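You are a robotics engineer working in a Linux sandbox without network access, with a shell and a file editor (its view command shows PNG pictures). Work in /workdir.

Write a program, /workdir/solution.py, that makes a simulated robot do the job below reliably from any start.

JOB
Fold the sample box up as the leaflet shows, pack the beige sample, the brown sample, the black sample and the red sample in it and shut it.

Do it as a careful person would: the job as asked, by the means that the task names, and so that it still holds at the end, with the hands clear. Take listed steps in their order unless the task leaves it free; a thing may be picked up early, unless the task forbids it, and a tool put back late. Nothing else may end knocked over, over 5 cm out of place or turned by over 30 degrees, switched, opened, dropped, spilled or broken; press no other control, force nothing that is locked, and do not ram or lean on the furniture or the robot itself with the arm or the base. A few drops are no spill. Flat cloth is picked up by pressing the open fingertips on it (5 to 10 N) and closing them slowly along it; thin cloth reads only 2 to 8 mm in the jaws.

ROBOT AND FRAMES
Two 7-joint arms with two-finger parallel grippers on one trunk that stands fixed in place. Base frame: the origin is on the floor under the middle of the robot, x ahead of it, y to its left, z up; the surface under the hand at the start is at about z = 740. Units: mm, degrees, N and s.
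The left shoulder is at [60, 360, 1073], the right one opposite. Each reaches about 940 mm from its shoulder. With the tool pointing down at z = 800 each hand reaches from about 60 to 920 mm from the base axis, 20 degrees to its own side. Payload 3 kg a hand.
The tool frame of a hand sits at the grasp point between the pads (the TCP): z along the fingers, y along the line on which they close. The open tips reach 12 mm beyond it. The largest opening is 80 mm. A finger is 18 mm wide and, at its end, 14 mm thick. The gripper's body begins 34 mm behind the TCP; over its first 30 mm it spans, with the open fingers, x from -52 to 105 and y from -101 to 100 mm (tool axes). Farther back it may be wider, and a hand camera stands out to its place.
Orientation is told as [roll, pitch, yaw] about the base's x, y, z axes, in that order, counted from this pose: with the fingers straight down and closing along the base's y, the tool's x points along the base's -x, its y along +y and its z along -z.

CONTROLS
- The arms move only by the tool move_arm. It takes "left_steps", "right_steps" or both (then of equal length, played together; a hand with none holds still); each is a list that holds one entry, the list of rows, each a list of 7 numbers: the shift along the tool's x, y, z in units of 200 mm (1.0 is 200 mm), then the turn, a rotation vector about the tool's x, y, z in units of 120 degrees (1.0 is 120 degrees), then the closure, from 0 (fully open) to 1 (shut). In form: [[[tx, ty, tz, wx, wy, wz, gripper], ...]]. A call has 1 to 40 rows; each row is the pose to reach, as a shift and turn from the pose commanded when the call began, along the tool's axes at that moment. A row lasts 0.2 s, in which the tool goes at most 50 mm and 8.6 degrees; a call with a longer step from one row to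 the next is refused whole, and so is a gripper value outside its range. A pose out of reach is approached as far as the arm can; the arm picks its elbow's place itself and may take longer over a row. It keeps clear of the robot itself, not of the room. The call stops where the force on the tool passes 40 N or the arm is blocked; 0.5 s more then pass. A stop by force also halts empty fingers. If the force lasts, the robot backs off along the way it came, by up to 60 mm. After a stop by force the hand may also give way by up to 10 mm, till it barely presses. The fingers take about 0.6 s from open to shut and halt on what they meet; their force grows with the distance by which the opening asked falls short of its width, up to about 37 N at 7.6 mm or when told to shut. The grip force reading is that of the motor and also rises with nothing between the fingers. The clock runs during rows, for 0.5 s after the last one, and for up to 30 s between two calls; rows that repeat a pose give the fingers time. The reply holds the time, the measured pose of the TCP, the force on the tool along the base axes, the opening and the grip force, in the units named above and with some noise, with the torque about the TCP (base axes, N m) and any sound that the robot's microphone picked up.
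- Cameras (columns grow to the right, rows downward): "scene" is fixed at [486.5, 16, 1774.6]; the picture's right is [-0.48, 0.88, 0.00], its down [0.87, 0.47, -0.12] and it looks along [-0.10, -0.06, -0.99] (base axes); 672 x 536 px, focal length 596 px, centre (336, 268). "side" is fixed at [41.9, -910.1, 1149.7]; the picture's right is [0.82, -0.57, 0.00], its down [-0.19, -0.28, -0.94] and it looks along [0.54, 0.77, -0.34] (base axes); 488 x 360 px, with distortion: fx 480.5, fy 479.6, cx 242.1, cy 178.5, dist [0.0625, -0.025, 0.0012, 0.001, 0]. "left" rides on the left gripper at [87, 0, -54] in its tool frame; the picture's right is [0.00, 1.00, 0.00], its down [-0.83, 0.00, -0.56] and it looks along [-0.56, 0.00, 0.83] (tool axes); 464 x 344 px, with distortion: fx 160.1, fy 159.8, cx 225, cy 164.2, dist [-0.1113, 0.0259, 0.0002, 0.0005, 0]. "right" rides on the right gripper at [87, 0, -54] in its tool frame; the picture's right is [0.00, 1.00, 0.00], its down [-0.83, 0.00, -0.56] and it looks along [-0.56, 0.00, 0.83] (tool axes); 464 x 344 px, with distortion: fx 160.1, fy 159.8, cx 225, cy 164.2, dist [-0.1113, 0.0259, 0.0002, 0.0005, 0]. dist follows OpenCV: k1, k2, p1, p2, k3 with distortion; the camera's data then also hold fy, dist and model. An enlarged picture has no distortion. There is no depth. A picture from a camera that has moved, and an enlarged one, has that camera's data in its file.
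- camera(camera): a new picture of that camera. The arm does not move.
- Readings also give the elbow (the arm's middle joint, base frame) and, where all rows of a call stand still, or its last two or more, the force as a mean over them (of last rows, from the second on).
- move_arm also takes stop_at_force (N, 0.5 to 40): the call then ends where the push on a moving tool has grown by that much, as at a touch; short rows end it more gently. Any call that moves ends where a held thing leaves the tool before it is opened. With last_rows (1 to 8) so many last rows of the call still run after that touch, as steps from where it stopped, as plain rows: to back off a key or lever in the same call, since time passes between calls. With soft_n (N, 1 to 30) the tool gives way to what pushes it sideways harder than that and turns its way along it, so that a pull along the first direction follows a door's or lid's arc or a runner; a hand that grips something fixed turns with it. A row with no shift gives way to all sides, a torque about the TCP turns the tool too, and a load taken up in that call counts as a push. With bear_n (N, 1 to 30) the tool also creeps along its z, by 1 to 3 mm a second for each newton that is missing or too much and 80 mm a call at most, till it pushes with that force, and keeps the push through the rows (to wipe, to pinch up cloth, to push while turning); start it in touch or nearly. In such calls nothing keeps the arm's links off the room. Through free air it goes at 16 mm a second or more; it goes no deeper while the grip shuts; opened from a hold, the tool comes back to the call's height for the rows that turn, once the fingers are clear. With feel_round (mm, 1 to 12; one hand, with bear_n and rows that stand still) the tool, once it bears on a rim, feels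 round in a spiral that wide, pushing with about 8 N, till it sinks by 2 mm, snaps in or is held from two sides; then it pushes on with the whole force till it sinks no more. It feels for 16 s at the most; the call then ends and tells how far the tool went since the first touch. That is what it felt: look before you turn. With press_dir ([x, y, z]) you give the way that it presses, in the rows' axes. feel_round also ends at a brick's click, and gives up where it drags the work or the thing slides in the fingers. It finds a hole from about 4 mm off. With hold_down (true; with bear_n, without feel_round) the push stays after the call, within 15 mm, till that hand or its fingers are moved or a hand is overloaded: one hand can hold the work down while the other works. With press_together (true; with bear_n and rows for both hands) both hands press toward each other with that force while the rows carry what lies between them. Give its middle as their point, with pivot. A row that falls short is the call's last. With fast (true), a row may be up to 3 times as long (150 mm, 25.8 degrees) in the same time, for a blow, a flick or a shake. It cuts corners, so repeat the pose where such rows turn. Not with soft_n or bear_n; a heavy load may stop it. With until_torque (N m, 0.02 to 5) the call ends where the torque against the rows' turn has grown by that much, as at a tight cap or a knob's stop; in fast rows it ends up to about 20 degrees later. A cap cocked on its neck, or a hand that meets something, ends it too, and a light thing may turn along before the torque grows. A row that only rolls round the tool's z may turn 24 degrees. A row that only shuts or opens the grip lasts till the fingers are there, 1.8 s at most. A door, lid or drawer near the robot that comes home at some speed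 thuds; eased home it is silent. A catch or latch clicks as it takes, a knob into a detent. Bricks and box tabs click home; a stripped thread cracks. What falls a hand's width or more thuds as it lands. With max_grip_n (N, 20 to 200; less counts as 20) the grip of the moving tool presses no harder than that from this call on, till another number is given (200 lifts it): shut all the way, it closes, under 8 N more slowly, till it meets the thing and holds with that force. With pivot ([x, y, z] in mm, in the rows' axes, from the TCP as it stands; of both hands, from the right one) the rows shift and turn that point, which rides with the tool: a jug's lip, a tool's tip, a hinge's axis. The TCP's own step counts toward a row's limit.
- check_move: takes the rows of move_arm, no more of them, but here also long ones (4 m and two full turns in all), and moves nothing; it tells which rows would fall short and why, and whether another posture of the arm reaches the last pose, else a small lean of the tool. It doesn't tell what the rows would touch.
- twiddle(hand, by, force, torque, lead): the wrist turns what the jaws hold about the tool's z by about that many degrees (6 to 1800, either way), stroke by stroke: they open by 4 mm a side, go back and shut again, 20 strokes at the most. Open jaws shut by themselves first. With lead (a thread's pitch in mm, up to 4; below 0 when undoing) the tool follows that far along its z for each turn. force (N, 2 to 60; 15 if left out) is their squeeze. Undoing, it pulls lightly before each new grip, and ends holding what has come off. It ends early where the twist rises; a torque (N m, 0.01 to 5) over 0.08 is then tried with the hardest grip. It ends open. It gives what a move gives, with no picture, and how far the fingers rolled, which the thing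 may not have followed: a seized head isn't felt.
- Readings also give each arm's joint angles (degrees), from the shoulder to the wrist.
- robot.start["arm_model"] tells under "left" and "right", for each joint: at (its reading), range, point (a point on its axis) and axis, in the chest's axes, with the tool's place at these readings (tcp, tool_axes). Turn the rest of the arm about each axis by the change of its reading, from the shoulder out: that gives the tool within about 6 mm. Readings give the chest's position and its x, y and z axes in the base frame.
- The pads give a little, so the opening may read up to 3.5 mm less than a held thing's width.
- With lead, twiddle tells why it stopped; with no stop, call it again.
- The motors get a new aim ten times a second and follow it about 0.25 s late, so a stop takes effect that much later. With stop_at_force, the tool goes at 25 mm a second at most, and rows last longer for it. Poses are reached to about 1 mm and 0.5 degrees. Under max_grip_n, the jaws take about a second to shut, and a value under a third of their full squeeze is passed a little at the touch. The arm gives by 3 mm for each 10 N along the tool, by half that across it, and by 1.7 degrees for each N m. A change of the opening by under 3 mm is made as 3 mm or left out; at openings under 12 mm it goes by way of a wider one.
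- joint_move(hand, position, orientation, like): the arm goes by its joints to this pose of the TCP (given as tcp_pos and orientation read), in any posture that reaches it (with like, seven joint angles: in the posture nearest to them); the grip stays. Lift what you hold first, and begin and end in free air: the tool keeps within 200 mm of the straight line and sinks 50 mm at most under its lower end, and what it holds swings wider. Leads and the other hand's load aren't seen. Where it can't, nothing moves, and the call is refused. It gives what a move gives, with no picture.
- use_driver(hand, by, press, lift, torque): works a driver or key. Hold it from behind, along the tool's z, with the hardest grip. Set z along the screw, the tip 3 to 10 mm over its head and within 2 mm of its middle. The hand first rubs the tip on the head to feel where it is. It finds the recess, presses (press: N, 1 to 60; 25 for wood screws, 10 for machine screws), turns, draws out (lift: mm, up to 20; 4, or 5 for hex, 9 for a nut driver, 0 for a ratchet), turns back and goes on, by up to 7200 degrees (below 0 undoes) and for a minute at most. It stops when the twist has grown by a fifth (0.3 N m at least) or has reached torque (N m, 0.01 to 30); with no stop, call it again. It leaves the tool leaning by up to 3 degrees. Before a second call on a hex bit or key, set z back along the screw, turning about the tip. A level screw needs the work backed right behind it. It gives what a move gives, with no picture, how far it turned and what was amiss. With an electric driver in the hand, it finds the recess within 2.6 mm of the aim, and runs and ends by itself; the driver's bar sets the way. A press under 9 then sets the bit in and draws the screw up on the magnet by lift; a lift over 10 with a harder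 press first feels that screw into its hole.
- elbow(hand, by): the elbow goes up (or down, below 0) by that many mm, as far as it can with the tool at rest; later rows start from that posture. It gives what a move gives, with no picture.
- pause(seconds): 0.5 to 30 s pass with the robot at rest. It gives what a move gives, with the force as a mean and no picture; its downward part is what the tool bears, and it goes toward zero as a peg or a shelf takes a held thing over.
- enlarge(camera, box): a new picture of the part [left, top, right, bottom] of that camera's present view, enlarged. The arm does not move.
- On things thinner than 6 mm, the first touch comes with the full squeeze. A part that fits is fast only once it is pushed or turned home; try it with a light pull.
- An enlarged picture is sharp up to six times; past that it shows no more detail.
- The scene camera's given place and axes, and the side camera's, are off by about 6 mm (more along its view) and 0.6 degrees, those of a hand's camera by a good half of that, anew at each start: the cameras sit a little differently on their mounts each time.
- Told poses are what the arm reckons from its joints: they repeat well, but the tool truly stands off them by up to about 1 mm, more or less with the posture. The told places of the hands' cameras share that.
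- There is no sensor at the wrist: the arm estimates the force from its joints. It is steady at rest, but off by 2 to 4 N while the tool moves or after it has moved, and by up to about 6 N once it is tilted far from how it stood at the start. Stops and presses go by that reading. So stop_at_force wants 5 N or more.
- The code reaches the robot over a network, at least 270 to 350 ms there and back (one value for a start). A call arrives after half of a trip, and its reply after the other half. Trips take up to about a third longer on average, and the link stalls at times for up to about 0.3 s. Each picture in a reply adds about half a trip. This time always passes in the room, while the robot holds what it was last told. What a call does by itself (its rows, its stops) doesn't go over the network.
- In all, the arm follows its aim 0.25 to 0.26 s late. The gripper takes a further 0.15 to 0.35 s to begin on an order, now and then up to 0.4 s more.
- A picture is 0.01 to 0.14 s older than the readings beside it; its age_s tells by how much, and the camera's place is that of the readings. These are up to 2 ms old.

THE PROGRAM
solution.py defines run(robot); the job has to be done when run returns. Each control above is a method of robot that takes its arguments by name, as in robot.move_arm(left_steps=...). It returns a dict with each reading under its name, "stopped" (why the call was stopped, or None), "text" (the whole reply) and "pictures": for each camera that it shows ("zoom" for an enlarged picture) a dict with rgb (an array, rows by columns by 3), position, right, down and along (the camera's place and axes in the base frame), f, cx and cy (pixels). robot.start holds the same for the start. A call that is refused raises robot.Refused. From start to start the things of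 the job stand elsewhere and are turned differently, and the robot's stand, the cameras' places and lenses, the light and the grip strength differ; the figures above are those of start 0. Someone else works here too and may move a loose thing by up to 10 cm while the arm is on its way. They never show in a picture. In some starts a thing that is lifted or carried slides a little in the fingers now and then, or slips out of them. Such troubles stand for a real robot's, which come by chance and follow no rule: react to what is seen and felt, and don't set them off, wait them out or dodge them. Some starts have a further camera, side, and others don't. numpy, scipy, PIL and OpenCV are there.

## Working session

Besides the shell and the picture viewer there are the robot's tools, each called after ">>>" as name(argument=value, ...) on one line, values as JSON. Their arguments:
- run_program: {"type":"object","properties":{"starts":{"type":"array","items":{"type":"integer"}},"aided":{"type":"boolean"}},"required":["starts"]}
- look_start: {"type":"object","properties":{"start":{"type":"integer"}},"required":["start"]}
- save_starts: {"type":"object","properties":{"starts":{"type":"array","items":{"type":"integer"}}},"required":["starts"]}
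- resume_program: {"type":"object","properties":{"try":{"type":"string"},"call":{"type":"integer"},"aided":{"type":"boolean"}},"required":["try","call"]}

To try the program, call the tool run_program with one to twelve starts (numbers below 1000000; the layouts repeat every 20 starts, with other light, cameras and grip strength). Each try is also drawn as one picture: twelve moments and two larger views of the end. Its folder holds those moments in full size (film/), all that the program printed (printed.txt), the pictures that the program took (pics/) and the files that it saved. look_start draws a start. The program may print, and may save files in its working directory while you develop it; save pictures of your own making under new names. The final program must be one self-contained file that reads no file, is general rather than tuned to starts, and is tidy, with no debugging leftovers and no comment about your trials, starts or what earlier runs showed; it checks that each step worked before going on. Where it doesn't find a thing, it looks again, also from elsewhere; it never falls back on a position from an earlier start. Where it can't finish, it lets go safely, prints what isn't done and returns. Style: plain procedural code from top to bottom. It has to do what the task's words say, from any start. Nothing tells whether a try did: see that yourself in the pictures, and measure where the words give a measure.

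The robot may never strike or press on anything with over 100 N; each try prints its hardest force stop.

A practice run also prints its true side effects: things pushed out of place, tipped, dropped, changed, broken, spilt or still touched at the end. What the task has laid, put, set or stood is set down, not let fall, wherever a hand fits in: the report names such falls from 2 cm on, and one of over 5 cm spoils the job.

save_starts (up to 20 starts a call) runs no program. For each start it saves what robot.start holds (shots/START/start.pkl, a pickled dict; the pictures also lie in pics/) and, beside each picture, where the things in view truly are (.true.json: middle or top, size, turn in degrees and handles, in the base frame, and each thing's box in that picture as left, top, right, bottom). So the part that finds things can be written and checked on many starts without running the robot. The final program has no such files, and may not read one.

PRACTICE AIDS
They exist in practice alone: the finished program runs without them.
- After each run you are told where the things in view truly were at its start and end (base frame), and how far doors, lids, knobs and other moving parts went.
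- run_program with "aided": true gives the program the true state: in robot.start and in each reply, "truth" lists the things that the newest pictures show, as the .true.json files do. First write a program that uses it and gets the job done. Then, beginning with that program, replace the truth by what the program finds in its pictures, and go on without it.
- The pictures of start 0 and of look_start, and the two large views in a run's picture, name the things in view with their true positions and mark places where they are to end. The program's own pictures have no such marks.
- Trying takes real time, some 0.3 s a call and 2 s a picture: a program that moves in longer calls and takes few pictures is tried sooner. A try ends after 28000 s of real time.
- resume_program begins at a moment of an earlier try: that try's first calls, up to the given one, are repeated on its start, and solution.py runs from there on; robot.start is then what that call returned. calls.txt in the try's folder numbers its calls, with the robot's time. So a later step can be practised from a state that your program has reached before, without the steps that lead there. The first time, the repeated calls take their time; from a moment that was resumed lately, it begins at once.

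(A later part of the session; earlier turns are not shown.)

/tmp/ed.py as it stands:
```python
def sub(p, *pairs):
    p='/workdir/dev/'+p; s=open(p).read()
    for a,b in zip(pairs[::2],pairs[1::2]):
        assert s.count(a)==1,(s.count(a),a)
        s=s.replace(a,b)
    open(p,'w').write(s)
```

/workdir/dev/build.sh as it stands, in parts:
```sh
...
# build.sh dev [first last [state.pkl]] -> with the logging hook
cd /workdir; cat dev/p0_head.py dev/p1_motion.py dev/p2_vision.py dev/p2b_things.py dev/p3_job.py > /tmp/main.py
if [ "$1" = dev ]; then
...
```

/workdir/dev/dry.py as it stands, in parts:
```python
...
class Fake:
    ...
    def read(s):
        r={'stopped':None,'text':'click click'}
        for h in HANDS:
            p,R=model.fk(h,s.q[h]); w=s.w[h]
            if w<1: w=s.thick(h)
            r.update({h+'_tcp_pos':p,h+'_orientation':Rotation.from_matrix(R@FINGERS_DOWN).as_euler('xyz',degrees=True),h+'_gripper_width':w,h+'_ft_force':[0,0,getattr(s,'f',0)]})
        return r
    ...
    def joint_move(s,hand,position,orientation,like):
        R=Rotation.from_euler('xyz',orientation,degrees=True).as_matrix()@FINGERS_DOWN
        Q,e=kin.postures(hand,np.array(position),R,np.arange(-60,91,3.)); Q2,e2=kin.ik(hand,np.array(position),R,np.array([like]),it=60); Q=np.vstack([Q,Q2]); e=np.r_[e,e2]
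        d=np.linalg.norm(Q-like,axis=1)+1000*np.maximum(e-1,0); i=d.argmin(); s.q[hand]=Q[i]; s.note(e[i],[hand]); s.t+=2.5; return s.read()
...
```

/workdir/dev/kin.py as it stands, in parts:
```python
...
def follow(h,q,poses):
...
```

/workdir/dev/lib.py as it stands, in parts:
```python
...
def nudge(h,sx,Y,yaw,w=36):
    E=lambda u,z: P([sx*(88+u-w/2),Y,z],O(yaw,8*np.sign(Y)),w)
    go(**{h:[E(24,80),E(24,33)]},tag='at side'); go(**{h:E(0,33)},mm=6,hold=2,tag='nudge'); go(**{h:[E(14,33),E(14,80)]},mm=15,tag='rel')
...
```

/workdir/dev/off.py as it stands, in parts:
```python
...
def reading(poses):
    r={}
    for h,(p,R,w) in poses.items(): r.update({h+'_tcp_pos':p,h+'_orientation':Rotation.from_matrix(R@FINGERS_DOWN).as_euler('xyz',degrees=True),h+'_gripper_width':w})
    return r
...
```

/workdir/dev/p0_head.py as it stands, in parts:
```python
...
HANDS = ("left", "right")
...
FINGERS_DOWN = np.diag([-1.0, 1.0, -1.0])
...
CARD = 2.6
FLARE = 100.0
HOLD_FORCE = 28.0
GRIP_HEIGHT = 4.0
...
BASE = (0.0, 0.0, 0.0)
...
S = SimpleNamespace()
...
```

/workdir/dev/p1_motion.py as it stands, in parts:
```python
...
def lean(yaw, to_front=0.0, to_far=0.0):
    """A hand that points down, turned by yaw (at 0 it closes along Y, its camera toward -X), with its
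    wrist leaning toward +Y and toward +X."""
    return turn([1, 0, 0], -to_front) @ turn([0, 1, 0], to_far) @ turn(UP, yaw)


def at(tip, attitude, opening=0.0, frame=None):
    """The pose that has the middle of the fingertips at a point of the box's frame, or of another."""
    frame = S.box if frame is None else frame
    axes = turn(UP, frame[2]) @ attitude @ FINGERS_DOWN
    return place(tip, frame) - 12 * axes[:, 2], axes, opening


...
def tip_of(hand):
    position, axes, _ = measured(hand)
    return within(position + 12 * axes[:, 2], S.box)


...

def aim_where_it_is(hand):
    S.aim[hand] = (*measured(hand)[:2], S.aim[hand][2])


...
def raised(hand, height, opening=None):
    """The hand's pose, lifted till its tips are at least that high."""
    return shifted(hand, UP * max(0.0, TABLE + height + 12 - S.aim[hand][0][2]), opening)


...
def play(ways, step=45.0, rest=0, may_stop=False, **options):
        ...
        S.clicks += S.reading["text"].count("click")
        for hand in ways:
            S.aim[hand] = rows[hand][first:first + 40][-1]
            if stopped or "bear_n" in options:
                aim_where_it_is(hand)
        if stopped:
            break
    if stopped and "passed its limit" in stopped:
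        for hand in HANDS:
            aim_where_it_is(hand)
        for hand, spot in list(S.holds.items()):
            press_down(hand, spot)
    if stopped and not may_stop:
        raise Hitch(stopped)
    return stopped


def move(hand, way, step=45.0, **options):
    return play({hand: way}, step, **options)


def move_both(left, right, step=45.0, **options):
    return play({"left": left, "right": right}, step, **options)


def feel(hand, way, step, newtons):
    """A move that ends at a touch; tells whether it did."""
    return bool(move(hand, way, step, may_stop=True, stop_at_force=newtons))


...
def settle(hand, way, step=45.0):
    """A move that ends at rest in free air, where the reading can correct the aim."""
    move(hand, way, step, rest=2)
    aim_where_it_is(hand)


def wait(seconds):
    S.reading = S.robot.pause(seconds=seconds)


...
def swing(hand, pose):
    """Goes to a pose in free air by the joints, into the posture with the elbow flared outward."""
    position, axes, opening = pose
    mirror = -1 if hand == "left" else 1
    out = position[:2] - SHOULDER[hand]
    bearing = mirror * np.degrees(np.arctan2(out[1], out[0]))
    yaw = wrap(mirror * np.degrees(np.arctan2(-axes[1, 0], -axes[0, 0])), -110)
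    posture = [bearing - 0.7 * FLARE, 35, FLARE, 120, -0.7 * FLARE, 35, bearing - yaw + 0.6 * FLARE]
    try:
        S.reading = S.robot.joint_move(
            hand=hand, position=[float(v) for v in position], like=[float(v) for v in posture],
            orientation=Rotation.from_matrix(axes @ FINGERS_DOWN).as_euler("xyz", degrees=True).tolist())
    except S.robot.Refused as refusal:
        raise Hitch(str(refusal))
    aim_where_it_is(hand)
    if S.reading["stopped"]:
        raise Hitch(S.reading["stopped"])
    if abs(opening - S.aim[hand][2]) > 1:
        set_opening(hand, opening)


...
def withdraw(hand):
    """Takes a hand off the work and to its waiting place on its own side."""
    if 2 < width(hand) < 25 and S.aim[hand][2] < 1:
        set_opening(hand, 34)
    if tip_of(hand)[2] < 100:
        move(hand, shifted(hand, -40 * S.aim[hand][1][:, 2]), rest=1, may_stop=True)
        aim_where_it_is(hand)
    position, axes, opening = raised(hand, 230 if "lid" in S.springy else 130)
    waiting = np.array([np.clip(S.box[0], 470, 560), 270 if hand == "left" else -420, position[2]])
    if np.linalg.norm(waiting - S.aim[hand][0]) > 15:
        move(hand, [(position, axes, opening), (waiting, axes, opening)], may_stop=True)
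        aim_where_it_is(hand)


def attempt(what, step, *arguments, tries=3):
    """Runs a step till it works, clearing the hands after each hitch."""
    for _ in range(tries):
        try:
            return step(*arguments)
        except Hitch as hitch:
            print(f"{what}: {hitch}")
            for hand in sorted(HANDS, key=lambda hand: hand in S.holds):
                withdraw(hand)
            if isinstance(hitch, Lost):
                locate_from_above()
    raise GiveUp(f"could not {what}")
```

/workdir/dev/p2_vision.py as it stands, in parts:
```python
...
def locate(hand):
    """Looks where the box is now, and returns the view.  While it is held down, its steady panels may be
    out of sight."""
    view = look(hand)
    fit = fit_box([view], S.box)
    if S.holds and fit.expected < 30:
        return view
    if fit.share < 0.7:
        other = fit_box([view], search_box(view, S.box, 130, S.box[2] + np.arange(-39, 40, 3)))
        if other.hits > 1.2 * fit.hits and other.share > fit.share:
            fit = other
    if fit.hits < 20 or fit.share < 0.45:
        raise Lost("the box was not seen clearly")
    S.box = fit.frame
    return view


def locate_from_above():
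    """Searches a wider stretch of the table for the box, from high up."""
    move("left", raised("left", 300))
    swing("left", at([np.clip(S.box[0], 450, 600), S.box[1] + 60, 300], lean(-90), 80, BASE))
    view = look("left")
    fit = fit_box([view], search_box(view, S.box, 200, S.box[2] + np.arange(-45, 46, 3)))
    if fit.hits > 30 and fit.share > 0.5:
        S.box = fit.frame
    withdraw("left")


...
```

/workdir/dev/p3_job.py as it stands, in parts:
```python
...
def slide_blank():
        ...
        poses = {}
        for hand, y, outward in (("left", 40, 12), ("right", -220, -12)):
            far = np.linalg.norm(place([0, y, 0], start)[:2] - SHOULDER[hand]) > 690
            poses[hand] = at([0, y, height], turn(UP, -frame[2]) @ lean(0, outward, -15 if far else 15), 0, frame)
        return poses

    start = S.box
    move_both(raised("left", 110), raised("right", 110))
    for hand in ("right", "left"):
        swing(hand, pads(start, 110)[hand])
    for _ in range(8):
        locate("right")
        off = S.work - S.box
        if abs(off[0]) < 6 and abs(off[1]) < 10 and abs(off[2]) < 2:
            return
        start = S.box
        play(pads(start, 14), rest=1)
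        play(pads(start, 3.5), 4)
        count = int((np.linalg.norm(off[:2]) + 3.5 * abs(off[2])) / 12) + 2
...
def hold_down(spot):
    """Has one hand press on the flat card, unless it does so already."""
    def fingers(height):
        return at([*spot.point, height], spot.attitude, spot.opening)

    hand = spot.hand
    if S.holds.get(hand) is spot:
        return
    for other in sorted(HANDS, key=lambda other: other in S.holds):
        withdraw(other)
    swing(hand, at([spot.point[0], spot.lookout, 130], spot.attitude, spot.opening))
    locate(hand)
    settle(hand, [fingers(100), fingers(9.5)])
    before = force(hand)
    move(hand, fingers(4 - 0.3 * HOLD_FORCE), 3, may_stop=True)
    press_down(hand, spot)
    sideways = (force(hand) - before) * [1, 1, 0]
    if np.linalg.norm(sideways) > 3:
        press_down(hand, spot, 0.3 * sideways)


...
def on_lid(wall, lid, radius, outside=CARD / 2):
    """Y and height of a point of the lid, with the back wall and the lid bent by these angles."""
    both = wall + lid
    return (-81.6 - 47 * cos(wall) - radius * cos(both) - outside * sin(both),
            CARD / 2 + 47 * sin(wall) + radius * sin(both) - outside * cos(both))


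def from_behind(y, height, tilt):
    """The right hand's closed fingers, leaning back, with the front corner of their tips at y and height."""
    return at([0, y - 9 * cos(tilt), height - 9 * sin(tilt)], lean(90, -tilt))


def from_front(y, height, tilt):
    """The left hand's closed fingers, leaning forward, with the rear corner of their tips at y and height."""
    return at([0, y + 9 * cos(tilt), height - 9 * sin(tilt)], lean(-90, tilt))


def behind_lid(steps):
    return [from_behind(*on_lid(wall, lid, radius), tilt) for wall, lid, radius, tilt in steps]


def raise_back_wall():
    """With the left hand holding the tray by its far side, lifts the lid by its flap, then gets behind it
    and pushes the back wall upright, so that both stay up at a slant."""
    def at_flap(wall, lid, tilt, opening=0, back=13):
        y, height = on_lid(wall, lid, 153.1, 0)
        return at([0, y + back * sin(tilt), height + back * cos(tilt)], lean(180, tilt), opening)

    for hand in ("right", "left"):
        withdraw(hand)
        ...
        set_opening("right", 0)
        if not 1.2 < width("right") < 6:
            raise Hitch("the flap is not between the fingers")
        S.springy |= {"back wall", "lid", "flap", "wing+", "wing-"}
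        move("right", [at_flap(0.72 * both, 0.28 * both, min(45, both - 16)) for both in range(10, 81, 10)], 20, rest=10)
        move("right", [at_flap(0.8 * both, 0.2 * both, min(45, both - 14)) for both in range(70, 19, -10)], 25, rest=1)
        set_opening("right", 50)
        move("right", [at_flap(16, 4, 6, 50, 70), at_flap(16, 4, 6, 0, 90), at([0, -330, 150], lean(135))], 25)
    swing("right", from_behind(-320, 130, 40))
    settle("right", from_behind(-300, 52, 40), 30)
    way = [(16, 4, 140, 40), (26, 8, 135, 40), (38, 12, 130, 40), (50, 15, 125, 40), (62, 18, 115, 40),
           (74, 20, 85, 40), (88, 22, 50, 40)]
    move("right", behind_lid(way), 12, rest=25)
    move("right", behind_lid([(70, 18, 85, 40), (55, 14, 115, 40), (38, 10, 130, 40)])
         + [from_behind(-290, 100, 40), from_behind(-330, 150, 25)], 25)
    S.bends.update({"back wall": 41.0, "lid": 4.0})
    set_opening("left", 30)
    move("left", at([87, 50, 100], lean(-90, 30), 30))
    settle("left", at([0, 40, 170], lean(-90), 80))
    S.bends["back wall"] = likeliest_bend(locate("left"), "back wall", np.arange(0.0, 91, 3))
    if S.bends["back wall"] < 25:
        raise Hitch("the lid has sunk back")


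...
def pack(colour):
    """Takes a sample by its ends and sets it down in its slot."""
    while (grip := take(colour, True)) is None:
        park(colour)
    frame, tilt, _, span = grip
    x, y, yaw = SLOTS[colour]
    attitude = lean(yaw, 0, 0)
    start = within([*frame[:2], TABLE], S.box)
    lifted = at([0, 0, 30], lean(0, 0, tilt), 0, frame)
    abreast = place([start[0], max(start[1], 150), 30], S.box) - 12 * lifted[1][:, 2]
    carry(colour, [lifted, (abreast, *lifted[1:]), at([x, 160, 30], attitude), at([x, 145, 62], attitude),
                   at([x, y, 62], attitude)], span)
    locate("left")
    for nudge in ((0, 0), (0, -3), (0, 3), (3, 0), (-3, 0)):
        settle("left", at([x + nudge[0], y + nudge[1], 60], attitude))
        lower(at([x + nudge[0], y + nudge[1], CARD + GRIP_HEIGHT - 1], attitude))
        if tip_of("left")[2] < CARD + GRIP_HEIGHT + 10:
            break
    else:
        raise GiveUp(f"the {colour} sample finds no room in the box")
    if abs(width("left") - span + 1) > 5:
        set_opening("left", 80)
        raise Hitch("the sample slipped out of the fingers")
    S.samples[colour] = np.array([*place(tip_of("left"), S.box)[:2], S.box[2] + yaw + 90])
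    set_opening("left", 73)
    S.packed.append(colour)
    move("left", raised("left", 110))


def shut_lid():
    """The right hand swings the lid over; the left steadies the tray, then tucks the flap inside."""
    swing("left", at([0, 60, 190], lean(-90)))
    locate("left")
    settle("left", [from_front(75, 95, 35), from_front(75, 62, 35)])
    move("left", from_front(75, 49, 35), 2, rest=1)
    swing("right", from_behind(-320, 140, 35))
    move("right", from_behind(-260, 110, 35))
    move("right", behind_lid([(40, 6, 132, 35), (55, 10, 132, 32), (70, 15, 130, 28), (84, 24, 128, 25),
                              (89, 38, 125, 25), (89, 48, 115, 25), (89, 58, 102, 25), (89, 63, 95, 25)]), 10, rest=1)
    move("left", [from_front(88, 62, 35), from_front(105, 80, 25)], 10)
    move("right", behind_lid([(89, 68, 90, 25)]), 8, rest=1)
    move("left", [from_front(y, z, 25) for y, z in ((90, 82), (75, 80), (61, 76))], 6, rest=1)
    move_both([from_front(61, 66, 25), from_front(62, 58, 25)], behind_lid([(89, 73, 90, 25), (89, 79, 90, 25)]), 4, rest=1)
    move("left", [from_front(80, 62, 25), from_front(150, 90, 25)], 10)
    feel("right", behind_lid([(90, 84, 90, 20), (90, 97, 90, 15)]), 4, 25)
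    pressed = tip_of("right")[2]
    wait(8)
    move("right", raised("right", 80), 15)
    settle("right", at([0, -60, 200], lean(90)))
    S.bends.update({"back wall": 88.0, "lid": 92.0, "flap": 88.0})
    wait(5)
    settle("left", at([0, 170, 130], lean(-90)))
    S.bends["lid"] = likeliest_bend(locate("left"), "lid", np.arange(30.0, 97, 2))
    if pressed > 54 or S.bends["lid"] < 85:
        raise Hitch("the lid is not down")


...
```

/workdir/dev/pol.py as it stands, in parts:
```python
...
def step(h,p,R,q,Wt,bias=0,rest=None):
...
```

```bash
cd /workdir && for s in 4 7; do sed -n '/==== stage 5/,$p' runs/051_start$s/log.txt | head -22 | cut -c1-210; done; tail -22 runs/051_start1/log.txt | cut -c1-200
```

```text
==== stage 5 call 257
[258] withdraw:264 557.8 R[-5.6 -395. 140.5] F[0 2 -1] w0.0 lF[0 -1 27] | box[-1.5 3.5 0.1] 
[259] withdraw:259 559.9 L[-3. -149.3 30.2] F[1 0 0] w0.0 | box[-2. 6.3 -0.3] 
[260] withdraw:264 563.3 L[2.7 290.6 130.6] F[1 -1 2] w0.0 | box[-2.2 6.4 -0.2] 
[261] raise_back_wall:1117 joint 566.4 L[40.3 50.9 130.4] F[2 0 1] w0.0 q[-34 56 71 116 -60 52 -22] | box[-2. 6.2 -0.2] 
[262] raise_back_wall:1117 568.0 L[40.2 50.9 130.2] F[2 0 1] w29.9 | box[-2. 6.2 -0.2] 
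[263] LOC l [521.2 -16.4 0.6] err [-0. 0.4 0. ] hits 135 0.97
[264] raise_back_wall:1121 571.1 L[86.5 49.6 32.1] F[2 -1 2] w29.9 | 
[265] raise_back_wall:1122 572.6 L[86.5 49.6 31.2] F[1 0 3] w2.7 | sF=89 
[266] raise_back_wall:1126 joint 576.4 R[-0.3 -315.2 106. ] F[1 -1 0] w0.0 q[-86 58 77 139 -59 47 -146] | 
[267] raise_back_wall:1126 577.8 R[-0.3 -315.3 106. ] F[1 -1 0] w40.1 | 
[268] raise_back_wall:1127 579.7 R[-0.1 -285.4 13.8] F[1 -1 1] w40.1 | 
[269] raise_back_wall:1128 581.3 R[-0.1 -285.4 13.8] F[1 -1 1] w2.7 | 
[270] raise_back_wall:1132 587.3 R[-0. -125.3 201.1] F[2 -1 -1] w2.7 | lid=48 flap=50 
[271] raise_back_wall:1133 590.9 R[-0.4 -269.9 80. ] F[0 -2 0] w2.7 | lid=15 flap=75 
[272] raise_back_wall:1134 592.7 R[-0.3 -269.8 80.2] F[0 -1 -1] w50.0 | 
[273] raise_back_wall:1135 595.6 R[0. -330.8 149.9] F[1 1 0] w0.0 | 
[274] raise_back_wall:1136 joint 597.9 R[-0.2 -327.2 124.6] F[0 -2 1] w0.0 q[-96 76 78 137 -49 51 -71] | 
[275] raise_back_wall:1137 599.7 R[0.1 -306.4 46.2] F[0 -2 0] w0.0 | 
[276] raise_back_wall:1140 606.2 R[2. -88.3 112.2] F[0 -2 0] w9.9 | bw=30 lid=81 box[0.9 6.1 -0.6] | 29 (right hand): passed its limit at 45 N 
PRINT raise the back wall: stopped in row 29 (right hand): the force on the tool passed its limit at 45 N (the readings are from after the stop); the commanded pose is now the measured one
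[277] withdraw:257 607.7 L[88.9 54.7 31.2] F[2 0 3] w33.7 | bw=17 lid=56 flap=73 box[-2.2 80.4 -0.6] 
==== stage 5 call 255
[256] withdraw:264 533.7 R[40.2 -389. 140. ] F[0 1 -1] w0.0 lF[-5 1 28] | 
[257] withdraw:259 535.0 L[1.3 -152.5 29.4] F[-2 -2 -1] w0.0 | box[0.8 3.7 0.1] 
[258] withdraw:264 539.2 L[20.6 294.8 130.9] F[-2 -2 1] w0.0 | box[0.6 3.6 0.2] 
[259] raise_back_wall:1117 joint 542.4 L[39.9 50. 130.1] F[-3 -2 1] w0.0 q[-38 50 74 129 -59 46 -17] | box[0.7 3.7 0.1] 
[260] raise_back_wall:1117 544.0 L[39.9 50. 130.1] F[-3 -2 1] w30.0 | box[0.7 3.7 0.1] 
[261] LOC l [441.2 -24.5 -1.3] err [-1. -0.3 0.1] hits 123 0.89
[262] raise_back_wall:1121 546.8 L[87.1 50.3 31.6] F[-3 -2 -1] w30.0 | 
[263] raise_back_wall:1122 548.2 L[87.1 50.2 31.8] F[-3 -2 0] w2.7 | 
[264] raise_back_wall:1126 joint 552.0 R[0.3 -315.7 105.8] F[0 1 -1] w0.0 q[-103 58 82 155 -65 45 -142] | 
[265] raise_back_wall:1126 553.6 R[0.3 -315.6 105.8] F[0 0 -1] w40.2 | 
[266] raise_back_wall:1127 555.5 R[-0.7 -286. 13.4] F[-1 1 -1] w40.2 | 
[267] raise_back_wall:1128 556.9 R[-0.7 -285.6 13.6] F[-1 3 0] w2.7 | flap=72 
[268] raise_back_wall:1132 562.9 R[-0.4 -125.1 201.5] F[-1 1 1] w2.7 | ebF=86 lid=40 flap=52 box[0.3 2.2 -0.5] 
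[269] raise_back_wall:1133 566.4 R[-0.2 -269.4 79.7] F[0 2 0] w2.7 | ebF=82 lid=12 flap=75 
[270] raise_back_wall:1134 568.2 R[-0.1 -269.4 79.7] F[1 2 0] w49.9 | 
[271] raise_back_wall:1135 571.2 R[0.2 -329.5 150.3] F[-1 3 -2] w0.0 | 
[272] raise_back_wall:1136 joint 573.2 R[0.4 -327. 124.5] F[-1 -1 -1] w0.0 q[-113 76 79 153 -55 52 -69] | 
[273] raise_back_wall:1137 575.1 R[-0.1 -306.5 46.3] F[0 0 1] w0.0 | 
[274] raise_back_wall:1140 581.6 R[1.2 -82.1 107.1] F[-2 0 0] w2.7 | bw=39 lid=76 box[2.2 6.2 -0.4] | 29 (right hand): passed its limit at 53 N 
PRINT raise the back wall: stopped in row 29 (right hand): the force on the tool passed its limit at 53 N (the readings are from after the stop); the commanded pose is now the measured one
[275] withdraw:257 583.2 L[88.5 54. 31.7] F[-4 -1 0] w33.5 | bw=22 lid=50 box[-0.2 80.5 -1.7] 
==== stage 0 call 0
[1] survey:671 2.2 L[119.6 200. 334.9] F[0 1 0] w80.1 R[120.4 -199.9 334.7] F[-1 0 0] w80.1 | box[-141.8 -284.7 2.6] 
[4] survey:671 5.3 L[-30.1 199.6 335.6] F[0 0 1] w80.1 R[-29.8 -200.1 334.9] F[1 -2 0] w80.1 | box[-141.7 -284.7 2.7] 
[7] calibrate_cameras:687 joint 11.7 R[94.9 -58.5 200.4] F[0 0 0] w80.1 q[-106 50 107 151 -56 63 -47] | box[5.6 0.9 0.4] 
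[8] calibrate_cameras:688 joint 15.3 L[108.1 261.1 200.2] F[0 2 0] w80.1 q[-31 43 82 123 -50 62 -12] | box[5.6 0.9 0.4] 
[11] calibrate_cameras:687 joint 19.6 R[94.9 -58.8 200. ] F[2 0 -1] w80.1 q[-105 51 106 151 -57 64 -136] | box[5.6 0.9 0.4] 
[12] calibrate_cameras:688 joint 22.7 L[108.2 261.5 200.2] F[0 1 -1] w80.1 q[-31 42 82 123 -50 61 78] | box[5.6 0.9 0.4] 
[14] SEE beige[442 -18 20] e[-1.1 -0.5 -3. ] black[342 216 120] e[-2.7 -3.6 4. ] brown[362 88 115] e[0.8 1. -2. ] red[608 139 35] e[-0.8 -0.8 -2. ]
[15] get_ready:1223 joint 32.1 R[116. -121.4 200.1] F[1 1 0] w80.1 q[-108 47 102 146 -54 61 34] | 
[16] get_ready:1223 33.8 R[116. -121.3 200.1] F[1 1 0] w0.0 | 
[17] take:772 34.8 L[105. 259.5 200.2] F[2 0 -1] w80.1 | 
REFUSED joint_move take it found no way there; nothing moved
PRINT move the black sample aside: it found no way there; nothing moved
[18] withdraw:264 37.6 L[139.3 548. 200. ] F[1 -1 0] w80.1 | 
[19] withdraw:264 38.9 R[105.1 -140.3 199.7] F[1 1 0] w0.0 | 
[20] take:772 40.0 L[139.5 548.6 200. ] F[0 0 1] w80.1 | 
REFUSED joint_move take it found no way there; nothing moved
PRINT move the black sample aside: it found no way there; nothing moved
[21] take:772 41.4 L[139.5 548.6 200. ] F[0 0 1] w80.1 | 
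REFUSED joint_move take it found no way there; nothing moved
PRINT move the black sample aside: it found no way there; nothing moved
PRINT Stopped: could not move the black sample aside. Not done: laying the blank out, folding the sides, folding the ears, locking the front wall, folding the wings and the flap, raising the back wall
```

```bash
cd /workdir
python3 - <<'E'
import sys; sys.path.insert(0,'/tmp')
from ed import sub
s=open('/workdir/dev/p1_motion.py').read()
old=s[s.index('    posture = [bearing'):s.index('    aim_where_it_is(hand)\n    if S.reading["stopped"]')]
sub('p1_motion.py',old,'''    for flare in (100, 60, 20):
        posture = [bearing - 0.7 * flare, 35, flare, 120, -0.7 * flare, 35, bearing - yaw + 0.6 * flare]
        try:
            S.reading = S.robot.joint_move(
                hand=hand, position=[float(v) for v in position], like=[float(v) for v in posture],
                orientation=Rotation.from_matrix(axes @ FINGERS_DOWN).as_euler("xyz", degrees=True).tolist())
            break
        except S.robot.Refused:
            continue
    else:
        move(hand, pose, rest=2)
''','into the posture with the elbow flared outward."""','''into a posture with the elbow flared outward, or
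    straight there if the robot finds no such way."""''',
'''    if tip_of(hand)[2] < 100:
''','''    height = 230 if "lid" in S.springy else 130
    if tip_of(hand)[2] < height - 30:
''','raised(hand, 230 if "lid" in S.springy else 130)','raised(hand, height)',
'''            for hand in sorted(HANDS, key=lambda hand: hand in S.holds):
                withdraw(hand)
''','''            withdraw_both()
''','''def attempt(''','''def withdraw_both():
    """The hand that holds the card goes last; that is the left one, unless the right one presses on it."""
    for hand in HANDS if "right" in S.holds else HANDS[::-1]:
        withdraw(hand)


def attempt(''','''                locate_from_above()
''','''                locate_from_above()
                withdraw("left")
''')
sub('p0_head.py','FLARE = 100.0\n','')
sub('p2_vision.py','300], lean(-90), 80, BASE))','300], lean(-90), S.aim["left"][2], BASE))','''        S.box = fit.frame
    withdraw("left")
''','''        S.box = fit.frame
''')
s=open('/workdir/dev/p3_job.py').read()
old=s[s.index('    swing("right", from_behind(-320, 130, 40))'):s.index('    S.bends.update({"back wall": 41.0')]
old2=s[s.index('    swing("right", from_behind(-320, 140, 35))'):s.index('    pressed = tip_of("right")[2]')]
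sub('p3_job.py','''    for other in sorted(HANDS, key=lambda other: other in S.holds):
        withdraw(other)
''','''    withdraw_both()
''','''    for hand in ("right", "left"):
        withdraw(hand)
''','''    withdraw_both()
''','''    for hand in HANDS:
        withdraw(hand)
''','''    withdraw_both()
''',old,'''    way = stand_back_wall(16)
    wait(5)
    move("right", way[-2::-1] + [from_behind(-330, 150, 25)], 20)
''',old2,'''    stand_back_wall(36)
    move("right", behind_lid([(89, 35, 35, 35), (89, 48, 50, 30), (89, 58, 65, 25), (89, 63, 72, 25)]), 8, rest=1)
    move("left", [from_front(88, 62, 35), from_front(105, 80, 25)], 10)
    move("right", behind_lid([(89, 68, 76, 25)]), 8, rest=1)
    move("left", [from_front(y, z, 25) for y, z in ((90, 82), (75, 80), (61, 76))], 6, rest=1)
    move_both([from_front(61, 66, 25), from_front(62, 58, 25)], behind_lid([(89, 73, 78, 25), (89, 79, 80, 25)]), 4, rest=1)
    move("left", [from_front(80, 62, 25), from_front(150, 90, 25)], 10)
    feel("right", behind_lid([(90, 84, 82, 20), (90, 97, 84, 15)]), 4, 25)
''',
'''def raise_back_wall():''','''def stand_back_wall(lowest):
    """The right fingertips push the lid upright by its end, from a back wall at the lowest angle on, then
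    go down behind it and push by its hinge: there the wall has to follow.  Returns their way."""
    stroke = [(16, 4, 140, 40), (26, 8, 135, 40), (36, 10, 130, 40), (50, 15, 125, 40), (62, 18, 125, 40),
              (72, 22, 125, 40)]
    stroke = [step for step in stroke if step[0] >= lowest]
    y, height = on_lid(*stroke[0][:3])
    way = [from_behind(y - 45, height - 8, 40), *behind_lid(stroke)]
    way += [from_behind(y, height, 40) for y, height in ((-96, 112), (-118, 54), (-105, 59), (-93, 64), (-76, 67))]
    swing("right", from_behind(-320, 140, 40))
    settle("right", way[0], 30)
    move("right", way[1:-3], 12)
    move("right", way[-3:], 6, rest=1)
    return way


def raise_back_wall():''',
'''at([x, 145, 62], attitude),
                   at([x, y, 62], attitude)], span)
    locate("left")
''','''at([x, 145, 70], attitude),
                   at([x, y, 70], attitude)], span)
    try:
        locate("left")
    except Lost:
        locate_from_above()
        swing("left", at([x, y, 130], attitude))
''','y + nudge[1], 60], attitude))','y + nudge[1], 66], attitude))','CARD + GRIP_HEIGHT + 10','CARD + GRIP_HEIGHT + 14')
E
python3 dev/dry.py 420 | tail -5; dev/build.sh dev
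```

```text
420 ('crease', 974) gap=1 Lhand-Rhand4
420 ('crease', 977) gap=3 Lhand-Rhand4
420 ('fold_ear', 999) gap=2 Lhand-Rhand4
583.4999999999956
1409 solution.py
```

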